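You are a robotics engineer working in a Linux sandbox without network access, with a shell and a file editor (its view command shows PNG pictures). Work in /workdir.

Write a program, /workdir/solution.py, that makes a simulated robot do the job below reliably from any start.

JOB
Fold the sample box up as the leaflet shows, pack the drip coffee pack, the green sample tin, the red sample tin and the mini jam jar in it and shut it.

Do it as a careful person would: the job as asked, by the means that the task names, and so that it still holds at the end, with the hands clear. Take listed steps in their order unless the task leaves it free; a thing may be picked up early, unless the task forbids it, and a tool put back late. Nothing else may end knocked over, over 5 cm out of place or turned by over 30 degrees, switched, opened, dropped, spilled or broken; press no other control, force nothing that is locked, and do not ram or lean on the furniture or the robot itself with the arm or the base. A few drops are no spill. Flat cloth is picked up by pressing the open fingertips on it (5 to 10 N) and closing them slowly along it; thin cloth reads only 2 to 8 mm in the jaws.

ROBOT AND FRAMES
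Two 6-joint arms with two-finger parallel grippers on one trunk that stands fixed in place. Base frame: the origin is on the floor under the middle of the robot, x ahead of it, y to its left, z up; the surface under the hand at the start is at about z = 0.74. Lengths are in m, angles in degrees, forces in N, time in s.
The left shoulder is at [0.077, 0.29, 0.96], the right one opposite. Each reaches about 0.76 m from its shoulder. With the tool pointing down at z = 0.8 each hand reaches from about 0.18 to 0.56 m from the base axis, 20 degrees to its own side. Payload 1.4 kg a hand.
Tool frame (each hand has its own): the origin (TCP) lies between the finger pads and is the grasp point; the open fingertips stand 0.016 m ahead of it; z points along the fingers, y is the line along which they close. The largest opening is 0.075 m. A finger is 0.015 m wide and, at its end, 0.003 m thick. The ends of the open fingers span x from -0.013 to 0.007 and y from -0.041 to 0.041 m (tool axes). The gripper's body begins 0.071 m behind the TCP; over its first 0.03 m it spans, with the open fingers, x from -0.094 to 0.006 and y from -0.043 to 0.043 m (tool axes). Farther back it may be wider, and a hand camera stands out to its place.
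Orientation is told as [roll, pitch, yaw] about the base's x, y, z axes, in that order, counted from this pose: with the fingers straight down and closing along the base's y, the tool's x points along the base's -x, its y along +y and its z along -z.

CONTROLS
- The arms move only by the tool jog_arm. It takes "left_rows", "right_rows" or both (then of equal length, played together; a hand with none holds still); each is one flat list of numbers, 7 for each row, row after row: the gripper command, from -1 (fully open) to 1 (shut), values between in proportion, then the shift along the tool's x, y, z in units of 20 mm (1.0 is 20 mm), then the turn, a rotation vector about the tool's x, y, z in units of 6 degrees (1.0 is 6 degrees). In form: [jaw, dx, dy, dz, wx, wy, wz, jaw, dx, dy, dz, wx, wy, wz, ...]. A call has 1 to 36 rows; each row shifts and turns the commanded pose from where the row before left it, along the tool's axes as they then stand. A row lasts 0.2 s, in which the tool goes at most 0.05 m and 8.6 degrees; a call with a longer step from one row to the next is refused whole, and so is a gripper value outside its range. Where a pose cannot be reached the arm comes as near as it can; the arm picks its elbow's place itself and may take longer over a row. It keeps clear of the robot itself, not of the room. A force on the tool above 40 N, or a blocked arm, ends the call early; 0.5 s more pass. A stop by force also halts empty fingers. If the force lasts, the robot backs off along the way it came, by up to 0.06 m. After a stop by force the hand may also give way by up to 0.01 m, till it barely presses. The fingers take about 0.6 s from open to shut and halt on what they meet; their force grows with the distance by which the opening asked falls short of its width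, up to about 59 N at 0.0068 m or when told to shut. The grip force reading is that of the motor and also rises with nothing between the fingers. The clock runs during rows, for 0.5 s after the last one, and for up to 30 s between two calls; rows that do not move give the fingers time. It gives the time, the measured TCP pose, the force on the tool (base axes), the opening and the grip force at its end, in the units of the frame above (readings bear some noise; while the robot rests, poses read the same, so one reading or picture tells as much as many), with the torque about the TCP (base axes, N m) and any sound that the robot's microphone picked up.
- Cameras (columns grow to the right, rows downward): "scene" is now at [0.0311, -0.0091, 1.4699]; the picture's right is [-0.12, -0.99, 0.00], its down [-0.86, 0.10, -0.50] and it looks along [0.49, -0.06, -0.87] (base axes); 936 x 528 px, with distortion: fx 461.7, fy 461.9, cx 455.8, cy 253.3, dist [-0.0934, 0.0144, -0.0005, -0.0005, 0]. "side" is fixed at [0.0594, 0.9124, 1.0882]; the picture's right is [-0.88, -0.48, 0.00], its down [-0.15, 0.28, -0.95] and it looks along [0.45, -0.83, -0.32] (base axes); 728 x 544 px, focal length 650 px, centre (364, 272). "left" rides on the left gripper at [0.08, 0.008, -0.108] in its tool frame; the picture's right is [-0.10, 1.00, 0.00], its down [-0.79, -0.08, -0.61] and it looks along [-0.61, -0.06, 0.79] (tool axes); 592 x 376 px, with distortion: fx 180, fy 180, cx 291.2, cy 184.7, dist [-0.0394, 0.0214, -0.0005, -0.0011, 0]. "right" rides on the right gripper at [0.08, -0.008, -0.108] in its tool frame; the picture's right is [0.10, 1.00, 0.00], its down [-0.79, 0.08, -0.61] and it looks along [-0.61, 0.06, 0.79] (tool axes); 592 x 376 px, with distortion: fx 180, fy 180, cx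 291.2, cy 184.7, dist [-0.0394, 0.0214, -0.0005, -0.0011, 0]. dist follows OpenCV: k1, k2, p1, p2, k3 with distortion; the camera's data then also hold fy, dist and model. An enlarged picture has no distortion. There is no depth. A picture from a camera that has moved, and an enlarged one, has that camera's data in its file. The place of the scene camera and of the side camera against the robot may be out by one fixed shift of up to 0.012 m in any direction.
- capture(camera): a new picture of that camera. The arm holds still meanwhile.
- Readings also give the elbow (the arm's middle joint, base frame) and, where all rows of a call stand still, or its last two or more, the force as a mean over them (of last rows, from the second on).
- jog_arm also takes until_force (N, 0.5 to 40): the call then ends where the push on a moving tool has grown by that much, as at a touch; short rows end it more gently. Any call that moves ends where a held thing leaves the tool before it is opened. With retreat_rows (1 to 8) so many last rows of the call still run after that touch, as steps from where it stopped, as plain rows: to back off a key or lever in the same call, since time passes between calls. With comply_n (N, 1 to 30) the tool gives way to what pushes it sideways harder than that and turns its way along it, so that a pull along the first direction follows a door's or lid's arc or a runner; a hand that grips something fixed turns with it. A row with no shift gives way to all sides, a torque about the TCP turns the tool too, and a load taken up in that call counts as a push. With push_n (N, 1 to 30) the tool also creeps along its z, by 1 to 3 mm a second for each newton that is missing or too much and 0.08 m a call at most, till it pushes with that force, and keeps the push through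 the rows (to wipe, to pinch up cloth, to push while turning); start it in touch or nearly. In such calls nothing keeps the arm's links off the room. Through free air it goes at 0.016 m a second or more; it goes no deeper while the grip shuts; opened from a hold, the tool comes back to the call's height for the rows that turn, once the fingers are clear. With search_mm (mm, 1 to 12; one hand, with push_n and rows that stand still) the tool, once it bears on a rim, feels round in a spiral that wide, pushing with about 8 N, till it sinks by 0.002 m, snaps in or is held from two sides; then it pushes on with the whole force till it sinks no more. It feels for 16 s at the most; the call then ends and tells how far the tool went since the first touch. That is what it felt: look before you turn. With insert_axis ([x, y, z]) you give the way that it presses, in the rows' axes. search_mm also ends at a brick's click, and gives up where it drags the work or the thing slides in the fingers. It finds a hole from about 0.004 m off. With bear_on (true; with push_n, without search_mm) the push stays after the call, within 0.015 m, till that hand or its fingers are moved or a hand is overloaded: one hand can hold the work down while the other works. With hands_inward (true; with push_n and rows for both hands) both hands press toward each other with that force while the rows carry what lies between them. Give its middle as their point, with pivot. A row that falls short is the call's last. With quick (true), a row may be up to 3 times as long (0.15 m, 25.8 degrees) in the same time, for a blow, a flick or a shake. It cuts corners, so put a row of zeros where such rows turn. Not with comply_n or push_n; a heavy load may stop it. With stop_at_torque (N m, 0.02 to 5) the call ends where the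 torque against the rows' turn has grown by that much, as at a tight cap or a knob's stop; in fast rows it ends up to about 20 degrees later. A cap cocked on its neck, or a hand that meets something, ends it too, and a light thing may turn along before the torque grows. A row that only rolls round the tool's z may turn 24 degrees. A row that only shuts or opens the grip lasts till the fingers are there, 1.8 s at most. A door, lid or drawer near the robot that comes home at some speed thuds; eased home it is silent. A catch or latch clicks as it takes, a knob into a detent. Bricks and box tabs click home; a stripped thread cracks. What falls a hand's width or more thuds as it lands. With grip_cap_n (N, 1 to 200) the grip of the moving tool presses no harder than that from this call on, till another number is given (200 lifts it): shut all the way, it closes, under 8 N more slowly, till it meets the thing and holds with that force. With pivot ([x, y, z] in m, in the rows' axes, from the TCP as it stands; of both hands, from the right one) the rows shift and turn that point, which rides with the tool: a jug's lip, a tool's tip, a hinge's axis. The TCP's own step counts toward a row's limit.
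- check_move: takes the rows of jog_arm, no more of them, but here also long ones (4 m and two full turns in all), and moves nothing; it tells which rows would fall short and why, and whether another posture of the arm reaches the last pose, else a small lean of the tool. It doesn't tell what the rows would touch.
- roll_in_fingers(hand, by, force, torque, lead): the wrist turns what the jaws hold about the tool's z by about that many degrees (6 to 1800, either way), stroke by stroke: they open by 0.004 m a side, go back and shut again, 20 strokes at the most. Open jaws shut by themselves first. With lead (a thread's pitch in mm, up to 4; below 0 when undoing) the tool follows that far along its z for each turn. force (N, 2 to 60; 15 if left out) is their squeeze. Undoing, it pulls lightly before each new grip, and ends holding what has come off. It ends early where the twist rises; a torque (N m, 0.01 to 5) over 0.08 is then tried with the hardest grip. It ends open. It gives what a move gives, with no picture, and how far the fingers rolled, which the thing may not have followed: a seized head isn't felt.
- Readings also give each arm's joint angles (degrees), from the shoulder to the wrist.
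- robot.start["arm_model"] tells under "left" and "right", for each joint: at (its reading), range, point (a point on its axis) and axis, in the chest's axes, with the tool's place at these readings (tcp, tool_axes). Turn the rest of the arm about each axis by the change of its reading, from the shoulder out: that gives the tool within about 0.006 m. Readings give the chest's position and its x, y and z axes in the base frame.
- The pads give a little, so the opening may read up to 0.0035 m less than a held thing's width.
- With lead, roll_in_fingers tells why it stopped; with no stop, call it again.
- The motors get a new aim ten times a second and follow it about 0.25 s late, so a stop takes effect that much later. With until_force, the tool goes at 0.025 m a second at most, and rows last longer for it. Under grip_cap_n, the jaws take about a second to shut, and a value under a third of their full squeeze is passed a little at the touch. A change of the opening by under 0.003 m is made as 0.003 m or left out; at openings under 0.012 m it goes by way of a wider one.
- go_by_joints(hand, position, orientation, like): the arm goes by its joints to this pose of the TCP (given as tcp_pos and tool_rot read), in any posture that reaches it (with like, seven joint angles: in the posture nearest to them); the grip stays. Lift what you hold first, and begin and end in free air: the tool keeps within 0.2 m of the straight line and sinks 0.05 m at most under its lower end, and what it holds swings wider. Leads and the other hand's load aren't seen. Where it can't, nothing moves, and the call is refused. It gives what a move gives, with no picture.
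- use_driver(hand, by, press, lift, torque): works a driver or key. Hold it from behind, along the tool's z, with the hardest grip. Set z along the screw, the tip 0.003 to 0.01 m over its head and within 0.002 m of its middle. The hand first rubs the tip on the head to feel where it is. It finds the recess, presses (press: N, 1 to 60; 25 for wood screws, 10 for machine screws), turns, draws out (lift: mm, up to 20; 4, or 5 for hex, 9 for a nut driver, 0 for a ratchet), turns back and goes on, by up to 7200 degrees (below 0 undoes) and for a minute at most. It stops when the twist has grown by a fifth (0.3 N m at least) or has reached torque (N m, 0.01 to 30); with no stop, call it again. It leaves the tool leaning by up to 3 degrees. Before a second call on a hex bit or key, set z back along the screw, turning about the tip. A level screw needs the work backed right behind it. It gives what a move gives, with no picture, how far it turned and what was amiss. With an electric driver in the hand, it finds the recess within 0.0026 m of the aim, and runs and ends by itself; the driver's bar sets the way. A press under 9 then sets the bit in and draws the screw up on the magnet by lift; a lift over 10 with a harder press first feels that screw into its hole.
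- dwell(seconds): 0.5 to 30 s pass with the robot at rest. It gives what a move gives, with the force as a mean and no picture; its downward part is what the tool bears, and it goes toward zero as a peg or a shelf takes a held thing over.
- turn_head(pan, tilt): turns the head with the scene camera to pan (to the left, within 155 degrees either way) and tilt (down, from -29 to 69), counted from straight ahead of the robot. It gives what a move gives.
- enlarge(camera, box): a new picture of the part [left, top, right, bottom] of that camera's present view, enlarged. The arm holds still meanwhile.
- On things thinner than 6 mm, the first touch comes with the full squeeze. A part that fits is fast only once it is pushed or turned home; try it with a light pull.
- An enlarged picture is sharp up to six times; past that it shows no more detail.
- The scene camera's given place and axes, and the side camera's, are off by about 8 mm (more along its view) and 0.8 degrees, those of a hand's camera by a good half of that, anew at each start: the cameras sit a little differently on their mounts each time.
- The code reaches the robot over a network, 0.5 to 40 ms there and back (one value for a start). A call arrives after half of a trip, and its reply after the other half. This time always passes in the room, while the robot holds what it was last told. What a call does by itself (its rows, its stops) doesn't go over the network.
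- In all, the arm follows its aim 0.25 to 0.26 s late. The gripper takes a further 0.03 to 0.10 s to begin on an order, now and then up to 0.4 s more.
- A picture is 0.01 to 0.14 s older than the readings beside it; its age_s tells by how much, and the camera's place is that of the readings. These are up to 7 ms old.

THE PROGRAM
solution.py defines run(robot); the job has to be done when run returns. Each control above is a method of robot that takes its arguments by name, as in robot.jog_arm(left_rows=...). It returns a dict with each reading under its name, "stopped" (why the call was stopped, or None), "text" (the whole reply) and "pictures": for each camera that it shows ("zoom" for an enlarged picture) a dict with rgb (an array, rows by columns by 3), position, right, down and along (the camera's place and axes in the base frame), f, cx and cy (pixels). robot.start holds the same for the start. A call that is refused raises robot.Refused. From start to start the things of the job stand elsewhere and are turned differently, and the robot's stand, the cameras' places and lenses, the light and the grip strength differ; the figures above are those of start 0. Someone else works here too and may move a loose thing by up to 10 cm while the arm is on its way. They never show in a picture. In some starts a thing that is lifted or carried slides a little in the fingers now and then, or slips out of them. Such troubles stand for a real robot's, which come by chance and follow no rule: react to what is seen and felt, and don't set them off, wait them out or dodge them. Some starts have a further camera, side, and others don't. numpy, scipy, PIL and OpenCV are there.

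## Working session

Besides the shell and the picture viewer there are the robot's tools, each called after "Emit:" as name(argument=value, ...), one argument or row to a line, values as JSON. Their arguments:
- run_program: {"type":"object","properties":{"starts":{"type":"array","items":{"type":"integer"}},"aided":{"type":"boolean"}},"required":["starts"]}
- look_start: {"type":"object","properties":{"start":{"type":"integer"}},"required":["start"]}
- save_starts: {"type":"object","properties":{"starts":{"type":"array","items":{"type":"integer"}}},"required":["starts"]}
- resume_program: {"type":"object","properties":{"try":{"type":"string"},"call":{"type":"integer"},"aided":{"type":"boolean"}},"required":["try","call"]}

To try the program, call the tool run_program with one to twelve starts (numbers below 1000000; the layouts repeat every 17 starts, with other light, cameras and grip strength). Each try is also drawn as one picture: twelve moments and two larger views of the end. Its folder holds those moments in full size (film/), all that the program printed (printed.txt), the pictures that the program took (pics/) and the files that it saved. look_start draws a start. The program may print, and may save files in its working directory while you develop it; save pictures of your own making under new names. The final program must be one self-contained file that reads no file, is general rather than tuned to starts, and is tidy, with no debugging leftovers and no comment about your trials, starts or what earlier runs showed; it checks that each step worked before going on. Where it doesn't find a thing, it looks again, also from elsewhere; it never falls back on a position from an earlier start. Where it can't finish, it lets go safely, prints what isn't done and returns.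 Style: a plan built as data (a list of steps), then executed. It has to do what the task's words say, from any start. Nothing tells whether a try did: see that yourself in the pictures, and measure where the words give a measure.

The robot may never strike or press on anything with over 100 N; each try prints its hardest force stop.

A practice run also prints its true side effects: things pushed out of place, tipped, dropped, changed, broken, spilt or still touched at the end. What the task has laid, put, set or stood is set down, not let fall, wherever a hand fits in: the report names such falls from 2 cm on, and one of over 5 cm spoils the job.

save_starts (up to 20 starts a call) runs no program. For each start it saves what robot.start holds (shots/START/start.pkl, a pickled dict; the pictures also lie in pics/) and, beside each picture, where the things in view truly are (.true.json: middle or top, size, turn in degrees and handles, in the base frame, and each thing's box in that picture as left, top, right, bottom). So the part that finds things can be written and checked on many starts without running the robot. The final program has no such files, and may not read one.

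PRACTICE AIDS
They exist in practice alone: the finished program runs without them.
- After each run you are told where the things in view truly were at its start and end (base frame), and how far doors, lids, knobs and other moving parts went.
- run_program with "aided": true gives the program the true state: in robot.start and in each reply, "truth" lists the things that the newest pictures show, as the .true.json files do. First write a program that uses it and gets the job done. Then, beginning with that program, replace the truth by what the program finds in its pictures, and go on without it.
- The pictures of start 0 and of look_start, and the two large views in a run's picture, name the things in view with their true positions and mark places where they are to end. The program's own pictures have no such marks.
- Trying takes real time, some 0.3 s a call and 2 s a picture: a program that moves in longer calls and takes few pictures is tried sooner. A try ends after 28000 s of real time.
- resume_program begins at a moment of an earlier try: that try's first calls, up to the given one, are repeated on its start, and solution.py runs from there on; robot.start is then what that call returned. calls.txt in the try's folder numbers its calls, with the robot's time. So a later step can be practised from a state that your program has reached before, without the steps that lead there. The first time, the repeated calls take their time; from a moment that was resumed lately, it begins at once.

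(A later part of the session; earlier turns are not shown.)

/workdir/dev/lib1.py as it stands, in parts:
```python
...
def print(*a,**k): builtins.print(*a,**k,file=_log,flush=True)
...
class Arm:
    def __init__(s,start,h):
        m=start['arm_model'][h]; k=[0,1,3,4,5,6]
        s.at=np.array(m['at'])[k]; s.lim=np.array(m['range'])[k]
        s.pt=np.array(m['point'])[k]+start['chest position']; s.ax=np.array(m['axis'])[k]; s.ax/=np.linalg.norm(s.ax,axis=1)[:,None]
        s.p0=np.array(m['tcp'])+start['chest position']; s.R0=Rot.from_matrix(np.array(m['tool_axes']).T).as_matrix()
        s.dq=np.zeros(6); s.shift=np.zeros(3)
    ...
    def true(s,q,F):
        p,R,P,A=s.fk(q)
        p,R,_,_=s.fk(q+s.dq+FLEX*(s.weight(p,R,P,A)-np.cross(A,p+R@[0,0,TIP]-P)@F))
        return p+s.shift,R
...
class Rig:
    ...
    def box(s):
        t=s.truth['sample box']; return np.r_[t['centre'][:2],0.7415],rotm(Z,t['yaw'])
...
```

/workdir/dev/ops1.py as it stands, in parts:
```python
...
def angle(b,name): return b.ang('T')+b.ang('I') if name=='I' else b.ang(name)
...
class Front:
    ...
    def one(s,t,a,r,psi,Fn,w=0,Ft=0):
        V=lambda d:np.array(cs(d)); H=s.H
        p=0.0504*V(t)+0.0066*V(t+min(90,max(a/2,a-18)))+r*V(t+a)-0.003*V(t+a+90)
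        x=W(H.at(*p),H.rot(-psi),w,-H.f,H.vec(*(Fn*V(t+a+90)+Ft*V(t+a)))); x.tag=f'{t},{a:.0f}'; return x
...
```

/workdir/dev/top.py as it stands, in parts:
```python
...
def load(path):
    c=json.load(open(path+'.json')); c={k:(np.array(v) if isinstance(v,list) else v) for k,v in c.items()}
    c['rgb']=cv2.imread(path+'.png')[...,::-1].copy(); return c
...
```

```bash
mkdir -p /workdir/src; cd /workdir; cat > src/a_model.py <<'E'
"""Fold the sample box as its leaflet shows, pack the four samples and shut it.

The box is an articulated model that is fitted to the pictures before and after each
step.  The soft arms are first calibrated against the flat blank; they then press by
being commanded beyond the work, as far as the joints' stiffness asks for.

Box frame: origin in the middle of the base, x from the left to the right side wall,
y from the front wall to the lid.  Lengths are in m and angles in degrees unless noted.
"""
from dataclasses import dataclass, field, replace
from functools import partial

import cv2
import numpy as np
from scipy.ndimage import map_coordinates
from scipy.optimize import least_squares
from scipy.spatial.transform import Rotation

X, Y, Z = np.eye(3)
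HANDS = ("left", "right")
TABLE = 0.74        # height of the table top
HALF = 0.0015       # half the card's thickness
TIP = 0.016         # from the TCP to the fingertips
OPEN = 0.075        # widest opening of the jaws


class Trouble(Exception):
    """A step cannot go on as planned."""


# --------------------------------------------------------------------------- geometry

def turn(axis, degrees):
    """Rotation matrix about a unit axis."""
    return cv2.Rodrigues(np.radians(degrees) * np.asarray(axis, float))[0]


def twist(vector):
    """Rotation matrix of a rotation vector in radians."""
    return cv2.Rodrigues(np.asarray(vector, float))[0]


def between(first, second):
    """Rotation vector (radians, axes of `first`) from one orientation to another."""
    return Rotation.from_matrix(first.T @ second).as_rotvec()


def tool(roll=0, pitch=0, yaw=0):
    """Tool axes for the robot's roll, pitch and yaw."""
    return turn(Z, yaw) @ turn(Y, pitch) @ turn(X, roll) @ np.diag([-1.0, 1, -1])


def angles_of(axes):
    return Rotation.from_matrix(axes @ np.diag([-1.0, 1, -1])).as_euler("xyz", degrees=True)


def cos(degrees):
    return np.cos(np.radians(degrees))


def sin(degrees):
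    return np.sin(np.radians(degrees))


def ray(degrees):
    return np.array([cos(degrees), sin(degrees)])


def unit(vectors):
    return vectors / (np.linalg.norm(vectors, axis=-1, keepdims=True) + 1e-12)


def dot(a, b):
    return (a * b).sum(-1)


# ---------------------------------------------------------------------------- the box

class Panel:
    """A convex piece of the flat blank, hinged to its parent (given in mm)."""

    def __init__(self, parent, hinge, outward, outline):
        self.parent = parent
        self.hinge = np.r_[hinge, 0] / 1000
        self.outward = np.r_[outward, 0.0]
        self.axis = np.cross(self.outward, Z)
        self.outline = np.c_[outline, np.zeros(len(outline))] / 1000
        self.middle = self.outline.mean(0)
        self.sides = np.roll(self.outline, -1, 0) - self.outline
        normals = unit(np.cross(self.sides, Z))
        self.normals = normals * np.sign(dot(normals, self.outline - self.middle))[:, None]
        self.limits = dot(self.normals, self.outline)
        self.length = ((self.outline - self.hinge) @ self.outward).max()

    def holds(self, points):
        """Which points of the flat blank lie on this panel."""
        return (points @ self.normals.T <= self.limits).all(-1)


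def blank():
    """The panels of the blank, parents first."""
    def across(parent, near, far, width, end=None):
        end = end or width
        return Panel(parent, (0, near), (0, np.sign(near)),
                     [(-width, near), (width, near), (end, far), (-end, far)])

    panels = {"base": Panel(None, (0, 0), (0, 1), [(-86.5, -79), (86.5, -79), (86.5, 79), (-86.5, 79)]),
              "front wall": across("base", -79, -129.4, 88),
              "wall top": across("front wall", -129.4, -136, 84.4),
              "inner wall": across("wall top", -136, -183.3, 84.4, 81.1),
              "back wall": across("base", 79, 129.5, 88),
              "lid": across("back wall", 129.5, 277.8, 82.6),
              "flap": across("lid", 277.8, 319.5, 77, 65.5)}
    wall = np.array([(86.5, -76), (137, -76), (137, 76), (86.5, 76)])
    ear = np.array([(90, 76), (135.1, 76), (135.1, 114.2), (125.3, 134.3), (90, 134.3)])
    wing = np.array([(81.5, 136.3), (90.2, 138), (99, 143), (106.4, 151.9), (115.1, 165),
                     (124.2, 181.7), (124.2, 254.6), (81.5, 271)])
    for side, s in (("right", 1), ("left", -1)):
        panels[side + " wall"] = Panel("base", (86.5 * s, 0), (s, 0), wall * (s, 1))
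        panels[side + " wing"] = Panel("lid", (81.5 * s, 205), (s, 0), wing * (s, 1))
        for end, e in (("back", 1), ("front", -1)):
            panels[f"{side} {end} ear"] = Panel(side + " wall", (112 * s, 76 * e), (0, e), ear * (s, e))
    return panels


PANELS = blank()
NAMES = list(PANELS)


def carried_by(name):
    """The panel and all that hang from it."""
    return [name] + [n for child, p in PANELS.items() if p.parent == name for n in carried_by(child)]


def rim_points(step=0.005):
    """Points along every panel's outline: panel index, place, outward normal."""
    index, places, normals = [], [], []
    for i, panel in enumerate(PANELS.values()):
        for corner, side, normal in zip(panel.outline, panel.sides, panel.normals):
            length = np.linalg.norm(side)
            for s in np.linspace(0.004, length - 0.004, int(length / step)) * (length > 0.009):
                index.append(i)
                places.append(corner + side * s / length)
                normals.append(normal)
    return np.array(index), np.array(places), np.array(normals)


def face_points(step=0.01):
    """Points spread over every panel's face: panel index, place."""
    grid = np.stack(np.meshgrid(np.arange(-0.135, 0.14, step), np.arange(-0.185, 0.32, step), [0.0]), -1)
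    grid = grid.reshape(-1, 3)
    inner = [grid[(grid @ p.normals.T < p.limits - 0.004).all(1)] for p in PANELS.values()]
    return np.repeat(np.arange(len(inner)), [len(g) for g in inner]), np.vstack(inner)


RIM = rim_points()
FACES = face_points()


class Box:
    """Where the box lies and how far each crease is folded."""

    def __init__(self, place, yaw, angle=None):
        self.centre = np.r_[place[:2], TABLE + HALF]
        self.yaw = yaw
        self.angle = dict(angle or dict.fromkeys(NAMES, 0.0))

    def copy(self):
        return Box(self.centre, self.yaw, self.angle)

    @property
    def axes(self):
        return turn(Z, self.yaw)

    def at(self, x, y, z=0.0):
        return self.centre + self.axes @ [x, y, z]

    def of(self, points):
        return (points - self.centre) @ self.axes

    def frames(self):
        """Rotation and shift of each panel, from the flat blank to the base frame."""
        found = {"base": (self.axes, self.centre)}
        for name in NAMES[1:]:
            panel = PANELS[name]
            axes, shift = found[panel.parent]
            fold = turn(panel.axis, self.angle[name])
            found[name] = axes @ fold, shift + axes @ (panel.hinge - fold @ panel.hinge)
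        return np.array([f[0] for f in found.values()]), np.array([f[1] for f in found.values()])

    def outlines(self):
        return [p.outline @ axes.T + shift for p, axes, shift in zip(PANELS.values(), *self.frames())]


def first_hit(frames, eye, points, skip):
    """For the rays from `eye` through `points`: how far behind each point the nearest
    panel other than `skip` lies (inf for none), and that panel's index."""
    rays = points - eye
    far = np.linalg.norm(rays, axis=1)
    depth = np.full((len(NAMES), len(points)), np.inf)
    for i, (panel, axes, shift) in enumerate(zip(PANELS.values(), *frames)):
        start, way = (eye - shift) @ axes, rays @ axes
        share = -start[2] / np.where(np.abs(way[:, 2]) < 1e-9, 1e-9, way[:, 2])
        hit = (share > 0) & (skip != i) & panel.holds(start + share[:, None] * way)
        depth[i, hit] = (share[hit] - 1) * far[hit]
    return depth.min(0), depth.argmin(0)

E
cat > src/b_sight.py <<'E'

# --------------------------------------------------------------------------- pictures

class View:
    """A picture, its camera, and colour measures that are taken against the table's."""

    def __init__(self, picture, table=None):
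        self.rgb = cv2.GaussianBlur(np.asarray(picture["rgb"], np.float32), (0, 0), 0.7)
        self.eye = np.array(picture["position"], float)
        self.axes = Rotation.from_matrix(np.c_[picture["right"], picture["down"], picture["along"]]).as_matrix()
        self.focal = np.array([picture["f"], picture.get("fy", picture["f"])])
        self.middle = np.array([picture["cx"], picture["cy"]]) - 0.5
        self.dist = picture.get("dist", np.zeros(5))
        self.size = np.array(self.rgb.shape[1::-1])
        self.free = np.ones(self.rgb.shape[:2], np.uint8)
        self.table = table

    def project(self, points):
        """Pixel places of points; those behind the camera fall far outside."""
        local = (np.asarray(points) - self.eye) @ self.axes
        depth = np.maximum(local[..., 2], 0.2 * np.linalg.norm(local, axis=-1))
        x, y = local[..., 0] / depth, local[..., 1] / depth
        k1, k2, p1, p2, k3 = self.dist
        r = x * x + y * y
        gain = 1 + r * (k1 + r * (k2 + r * k3))
        flat = np.stack([x * gain + 2 * p1 * x * y + p2 * (r + 2 * x * x),
                         y * gain + p1 * (r + 2 * y * y) + 2 * p2 * x * y], -1)
        return np.where((local[..., 2] < depth)[..., None], -9e3, flat * self.focal + self.middle)

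    @staticmethod
    def read(image, pixels, order=1):
        return map_coordinates(image, [pixels[..., 1], pixels[..., 0]], order=order, cval=0)

    def hide(self, points, margin=7):
        """Leave out the part of the picture that the hull of these points covers."""
        hull = cv2.convexHull(self.project(points).round().astype(np.int32))
        cv2.fillConvexPoly(self.free, hull, 0)
        cv2.polylines(self.free, [hull], True, 0, 2 * margin)

    def classify(self):
        """Tell card, bare table and other things apart."""
        if self.table is None:
            self.table = self.table_colour()
        self.colour = self.rgb / self.table.astype(np.float32)
        red, green, blue = np.moveaxis(self.colour, -1, 0)
        self.light = self.colour.mean(-1) + 0.02
        self.warm = red - blue
        hue = self.warm / self.light
        self.card = ((hue > 0.42) & (red - green > 0.17 * self.light) & (green > 1.08 * blue)
                     & (green > 0.5 * red) & (self.free > 0)).astype(np.uint8)
        self.bare = ((np.abs(hue) < 0.17) & (np.abs(red + blue - 2 * green) < 0.2 * self.light)
                     & (self.light > 0.5) & (self.light < 1.42) & (self.free > 0)).astype(np.uint8)
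        return self

    def table_colour(self):
        """The commonest bluish grey on the table top before the robot."""
        pixels = self.project(table_grid((0.28, 0.55), (-0.35, 0.55), 0.006)).reshape(-1, 2)
        pixels = pixels[self.read(self.free, pixels, 0) > 0].round().astype(int)
        colours = self.rgb[pixels[:, 1], pixels[:, 0]] + 1
        tones = np.log(np.c_[colours[:, 0] / colours[:, 2], colours.mean(1) ** 0.25])
        usable = (tones[:, 0] < 0.12) & (colours.mean(1) > 0.45 * np.percentile(colours.mean(1), 80))
        colours, tones = colours[usable], tones[usable]
        if len(colours) < 50:
            raise Trouble("the table is not in view")
        near = np.abs(tones[::max(1, len(tones) // 300), None] - tones).max(-1) < 0.04
        return np.median(colours[near[near.sum(1).argmax()]], 0)

    def from_above(self, image, grid):
        pixels = self.project(grid).astype(np.float32)
        return cv2.remap(image, pixels[..., 0], pixels[..., 1], cv2.INTER_LINEAR)

    def on_plane(self, points, height=TABLE):
        """Where points appear on a level plane."""
        return self.eye + (points - self.eye) * ((height - self.eye[2]) / (points[..., 2:] - self.eye[2]))

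    def nudge(self, shift, spin):
        self.eye = self.eye + shift
        self.axes = twist(spin) @ self.axes


def table_grid(xs, ys, step, height=TABLE):
    return np.stack(np.meshgrid(np.arange(*xs, step), np.arange(*ys, step), [height], indexing="ij"), -1)[:, :, 0]


class Edges:
    """The edges of the box model that a view should show, and the picture across them."""

    def __init__(self, view, box, ignore=()):
        self.view, self.frames = view, box.frames()
        keep = ~np.isin(RIM[0], [NAMES.index(n) for n in ignore])
        index, place, normal = (a[keep] for a in RIM)
        axes, shift = self.frames[0][index], self.frames[1][index]
        place = np.einsum("nij,nj->ni", axes, place) + shift
        normal = np.einsum("nij,nj->ni", axes, normal)
        sight = unit(view.eye - place)
        face = axes[:, :, 2] * np.sign(dot(axes[:, :, 2], sight))[:, None]
        tangent = np.cross(face, normal)
        away = unit(np.cross(tangent, sight))
        away *= np.sign(dot(away, normal))[:, None]
        before, _ = first_hit(self.frames, view.eye, place - 0.003 * normal + HALF * face, index)
        behind, other = first_hit(self.frames, view.eye, place + 0.004 * away, index)
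        level = np.abs(dot(self.frames[0][other, :, 2], face)) > 0.95
        place = place + HALF * face * (dot(normal, sight) < 0)[:, None]
        pixel = view.project(place)
        along = view.project(place + 0.001 * tangent) - pixel
        across = unit(along)[:, ::-1] * [1, -1]
        across *= np.sign(dot(across, view.project(place + 0.001 * away) - pixel))[:, None]
        keep = ((before > 0) & (behind > -0.008) & ~(level & (behind < 0.012))
                & (view.read(view.free, pixel + 4 * across, 0) > 0) & (view.read(view.free, pixel - 4 * across, 0) > 0))
        self.index, self.place, self.pixel, self.across = index[keep], place[keep], pixel[keep], across[keep]
        self.outer = np.isinf(behind[keep])
        self.weight = np.clip(np.linalg.norm(along[keep], axis=1) / 0.7, 0.05, 1)

    def strength(self, reach):
        """How much the picture looks like each edge, at half-pixel offsets across it."""
        view = self.view
        offsets = np.arange(-reach - 3, reach + 3.1, 0.5)
        line = self.pixel[:, None] + offsets[:, None] * self.across[:, None]
        side = 1.8 * self.across[:, None, ::-1] * [1, -1]
        warm = sum(view.read(view.warm, line + k * side) for k in (-1, 0, 1)) / 3
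        card, bare = view.read(view.card, line, 0), view.read(view.bare, line, 0)
        inner, outer = warm[:, 3:-9], warm[:, 9:-3]
        contrast = (inner - outer) / (np.maximum(np.maximum(inner, outer), 0) + 0.12)
        to_table = contrast * (card[:, :-12] | card[:, 3:-9] | card[:, 5:-7]) * bare[:, 12:]
        to_card = 1.6 * np.abs(contrast) * card[:, :-12] * card[:, 12:]
        known = (card | bare)[:, [len(offsets) // 2 - 6, len(offsets) // 2 + 6]].all(1)
        return offsets[6:-6], np.where(self.outer[:, None], to_table, to_card), known

    def match(self, reach):
        """Offset in pixels of the likeliest edge for each point, and whether there is one."""
        offsets, strength, known = self.strength(reach)
        best = np.clip((strength * (1 - 0.4 * (offsets / (reach + 1)) ** 2)).argmax(1), 1, len(offsets) - 2)
        low, peak, high = (strength[np.arange(len(best)), best + k] for k in (-1, 0, 1))
        fine = np.clip((low - high) / (2 * np.minimum(low - 2 * peak + high, -1e-6)), -1, 1)
        return offsets[best] + 0.5 * fine, peak > 0.2, known

    def gradient(self):
        """Change of each edge's offset with the place of its point."""
        return np.stack([dot(self.view.project(self.place + 1e-4 * d) - self.pixel, self.across)
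                         for d in np.eye(3)], 1) / 1e-4


def agreement(view, box, ignore=()):
    """A score for how well the model explains the view; it counts edge points."""
    edges = Edges(view, box, ignore)
    _, strength, known = edges.strength(1.5)
    score = (edges.weight * known) @ (np.minimum(strength.max(1) / 0.4, 1) - 0.45)
    keep = ~np.isin(FACES[0], [NAMES.index(n) for n in ignore])
    index, place = (a[keep] for a in FACES)
    place = np.einsum("nij,nj->ni", edges.frames[0][index], place) + edges.frames[1][index]
    return score - 0.7 * view.read(view.bare, view.project(place), 0).sum()


def refine(view, box, reaches, slide=0.03, sway=(0.002, 0.6), bend=None, ignore=()):
    """Fit the box's place, the camera's pose and the creases named in `bend` to the edges.

    `slide`, `sway` (m, degrees) and the values of `bend` tell how uncertain each of them
    is.  Returns the share of the expected edges that were found, and their number."""
    bend = bend or {}
    spread = np.r_[slide, slide, 8 * slide, [sway[0]] * 3, np.radians([sway[1]] * 3), np.radians(list(bend.values()))]
    total = np.zeros(len(spread))
    for reach in reaches:
        edges = Edges(view, box, ignore)
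        if len(edges.index) < 10:
            return 0.0, 0
        offset, found, known = edges.match(reach)
        grad = edges.gradient()
        columns = [grad[:, :2], np.cross(edges.place - box.centre, grad)[:, 2:],
                   -grad, -np.cross(edges.place - view.eye, grad)]
        for name in bend:
            axes, shift = (f[NAMES.index(name)] for f in edges.frames)
            lever = edges.place - axes @ PANELS[name].hinge - shift
            moved = np.isin(edges.index, [NAMES.index(n) for n in carried_by(name)])
            columns.append((moved * (np.cross(lever, grad) @ axes @ PANELS[name].axis))[:, None])
        jacobian = np.hstack(columns) * spread
        trust = found * edges.weight * np.where(edges.outer, 0.3, 0.06)
        step = np.zeros(len(spread))
        for scale in np.geomspace(reach, max(0.7, reach / 6), 6):
            weight = trust / (1 + ((offset - jacobian @ step) / scale) ** 2)
            step = np.linalg.solve(jacobian.T @ (weight[:, None] * jacobian) + np.eye(len(step)),
                                   jacobian.T @ (weight * offset) - total)
        close = found & (np.abs(offset - jacobian @ step) < 1.5)
        total += step
        step *= spread
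        box.centre[:2] += step[:2]
        box.yaw += np.degrees(step[2])
        view.nudge(step[3:6], step[6:9])
        for name, change in zip(bend, step[9:]):
            box.angle[name] += np.degrees(change)
    expected = edges.outer & (known | close)
    return (close & expected).sum() / max(expected.sum(), 1), int((close & expected).sum())


def search_box(view, box, yaws, step=0.004):
    """Find the box anywhere on the table by its silhouette; returns the share that fits."""
    grid = table_grid((-0.1, 0.95), (-0.5, 0.95), step)
    evidence = view.from_above(view.card.astype(np.float32) - view.bare, grid)
    reach = int(0.36 / step)
    best = (-np.inf,)
    for yaw in yaws:
        trial = Box(box.centre, yaw, box.angle)
        shape = np.zeros((2 * reach + 1,) * 2, np.float32)
        for outline in trial.outlines():
            cells = (view.on_plane(outline) - box.centre)[:, 1::-1] / step + reach
            cv2.fillConvexPoly(shape, (cells * 16).round().astype(np.int32), 1, shift=4)
        pattern = 1.6 * shape - 0.6 * cv2.dilate(shape, np.ones((9, 9)))
        score = cv2.filter2D(evidence, -1, pattern, borderType=cv2.BORDER_CONSTANT) / np.abs(pattern).sum()
        cell = np.unravel_index(score.argmax(), score.shape)
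        best = max(best, (score[cell], yaw, tuple(grid[cell])))
    box.yaw, box.centre[:2] = best[1], best[2][:2]
    return best[0]

E
cat > dev/vt.py <<'E'
import pickle,json,glob,sys,time
for f in ('a_model','b_sight'): exec(open(f'/workdir/src/{f}.py').read())
np.set_printoptions(precision=1,suppress=True,linewidth=200)
def draw(view,box,k=1):
    im=view.rgb.astype(np.uint8).copy(); im[view.free==0]//=2
    im=cv2.resize(im,None,fx=k,fy=k); e=Edges(view,box)
    if len(e.index):
        off,found,known=e.match(2)
        for p,f,o in zip(e.pixel,found,e.outer): cv2.circle(im,tuple(((p+.5)*k*4-2).round().astype(int).tolist()),4,((0,255,0) if o else (0,255,255)) if f else (255,0,0),-1,shift=2)
    return im
def classes(view): return (np.stack([view.card*255,view.card*140+view.bare*90,view.bare*200],-1)).astype(np.uint8)
def sheet(ims,cols,path='/workdir/m.png',w=None):
    w=w or ims[0].shape[1]; h=int(ims[0].shape[0]*w/ims[0].shape[1]); ims=[cv2.resize(i,(w,h),interpolation=cv2.INTER_AREA) for i in ims]; ims+=[0*ims[0]]*(-len(ims)%cols)
    cv2.imwrite(path,np.vstack([np.hstack(ims[i:i+cols]) for i in range(0,len(ims),cols)])[...,::-1])
def things(i):
    T={}
    for f in glob.glob(f'/workdir/shots/{i}/pics/*.true.json'):
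        for t in json.load(open(f))['things']: T[t['name'],tuple(t.get('centre',()))]=t
    return list(T.values())
E
cat > /tmp/t1.py <<'E'
exec(open('/workdir/dev/vt.py').read())
ims=[]
for i in range(17):
    st=pickle.load(open(f'/workdir/shots/{i}/start.pkl','rb')); t=[t for t in things(i) if t['name']=='sample box'][0]
    t0=time.time(); v=View(st['pictures']['scene']).classify(); b=Box((0.4,0.15),0); s=search_box(v,b,range(-90,91,4)); t1=time.time(); c=b.copy()
    q=refine(v,b,(5,3,2,2),sway=(0.008,0.8))
    print(i,v.table,round(s,2),(c.centre-t['centre'])[:2]*1000,c.yaw-t['yaw'],q,(b.centre-t['centre'])[:2]*1000,round(b.yaw-t['yaw'],1),round(t1-t0,2),round(time.time()-t1,2))
    if i in (0,3,8,13): ims+=[draw(v,b),classes(v)]
sheet(ims,2,w=800)
E
python3 /tmp/t1.py
```

```text
0 [106.1 116.1 122.5] 0.86 [20.  2.] -1.0 (np.float64(0.9490196078431372), 242) [ 7.3 -2.5] -0.5 0.32 0.02
1 [126.3 133.5 140. ] 0.76 [ 7. -9.] -3.0 (np.float64(0.9490196078431372), 242) [ -2.1 -12.6] -0.8 0.28 0.02
2 [121.6 125.4 130. ] 0.08 [ 5. -7.] -3.0 (np.float64(0.8044692737430168), 144) [10.3 -8.7] -0.9 0.3 0.02
3 [143.7 144.6 149.6] 0.55 [ 2. 12.] -1.0 (np.float64(0.97), 194) [-0.2  2.8] -0.3 0.29 0.02
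4 [107.7 127.2 142.1] 0.72 [-8.  1.] 1.0 (np.float64(0.9454545454545454), 208) [-2.1 -1.2] 0.9 0.27 0.02
5 [117.6 134.8 149.9] 0.45 [ 0. 15.] 1.0 (np.float64(0.7355371900826446), 178) [-6.3  9.1] 0.2 0.28 0.02
6 [ 93.3 105.8 117.8] 0.83 [ 6. 11.] 0.0 (np.float64(0.8977272727272727), 237) [ 4.3 -0. ] -0.3 0.27 0.02
7 [117.8 127.5 143.2] 0.57 [4. 0.] 0.0 (np.float64(0.9666666666666667), 232) [-1.2 -0.2] -0.5 0.29 0.02
8 [126.5 134.2 141.5] 0.71 [-15.  -7.] 0.0 (np.float64(1.0), 239) [-13.4  -6.2] 0.0 0.28 0.02
9 [107.7 111.5 114.8] 0.66 [ 1. -6.] -1.0 (np.float64(0.9955555555555555), 224) [-1.8 -2.8] 0.2 0.28 0.02
10 [116.3 119.8 124.2] 0.64 [ 1. 11.] 3.0 (np.float64(0.7769230769230769), 202) [-5.  -0.7] 1.1 0.27 0.02
11 [ 93.8  99.4 108.7] 0.68 [-2. -5.] 1.0 (np.float64(0.9362745098039216), 191) [ -2.6 -10.1] -0.3 0.27 0.02
12 [114.1 118.7 127.6] 0.75 [ 3. -4.] 1.0 (np.float64(0.9725490196078431), 248) [-3.  -4.3] 0.7 0.28 0.02
13 [104.  107.7 111.8] 0.71 [ 0. -2.] 1.0 (np.float64(0.9710743801652892), 235) [ 2.2 -4.1] 0.7 0.28 0.02
14 [110.9 123.7 136.5] 0.67 [ -5. -10.] 1.0 (np.float64(0.7805907172995781), 185) [ 8.4 -9.8] 0.0 0.28 0.02
15 [ 98.8 107.7 115.1] 0.84 [5. 3.] 0.0 (np.float64(0.9170506912442397), 199) [-5.4 -5.4] -0.0 0.27 0.02
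16 [110.7 122.4 133.8] 0.74 [6. 3.] 2.0 (np.float64(0.9130434782608695), 231) [8.4 4.2] 0.1 0.28 0.02
```

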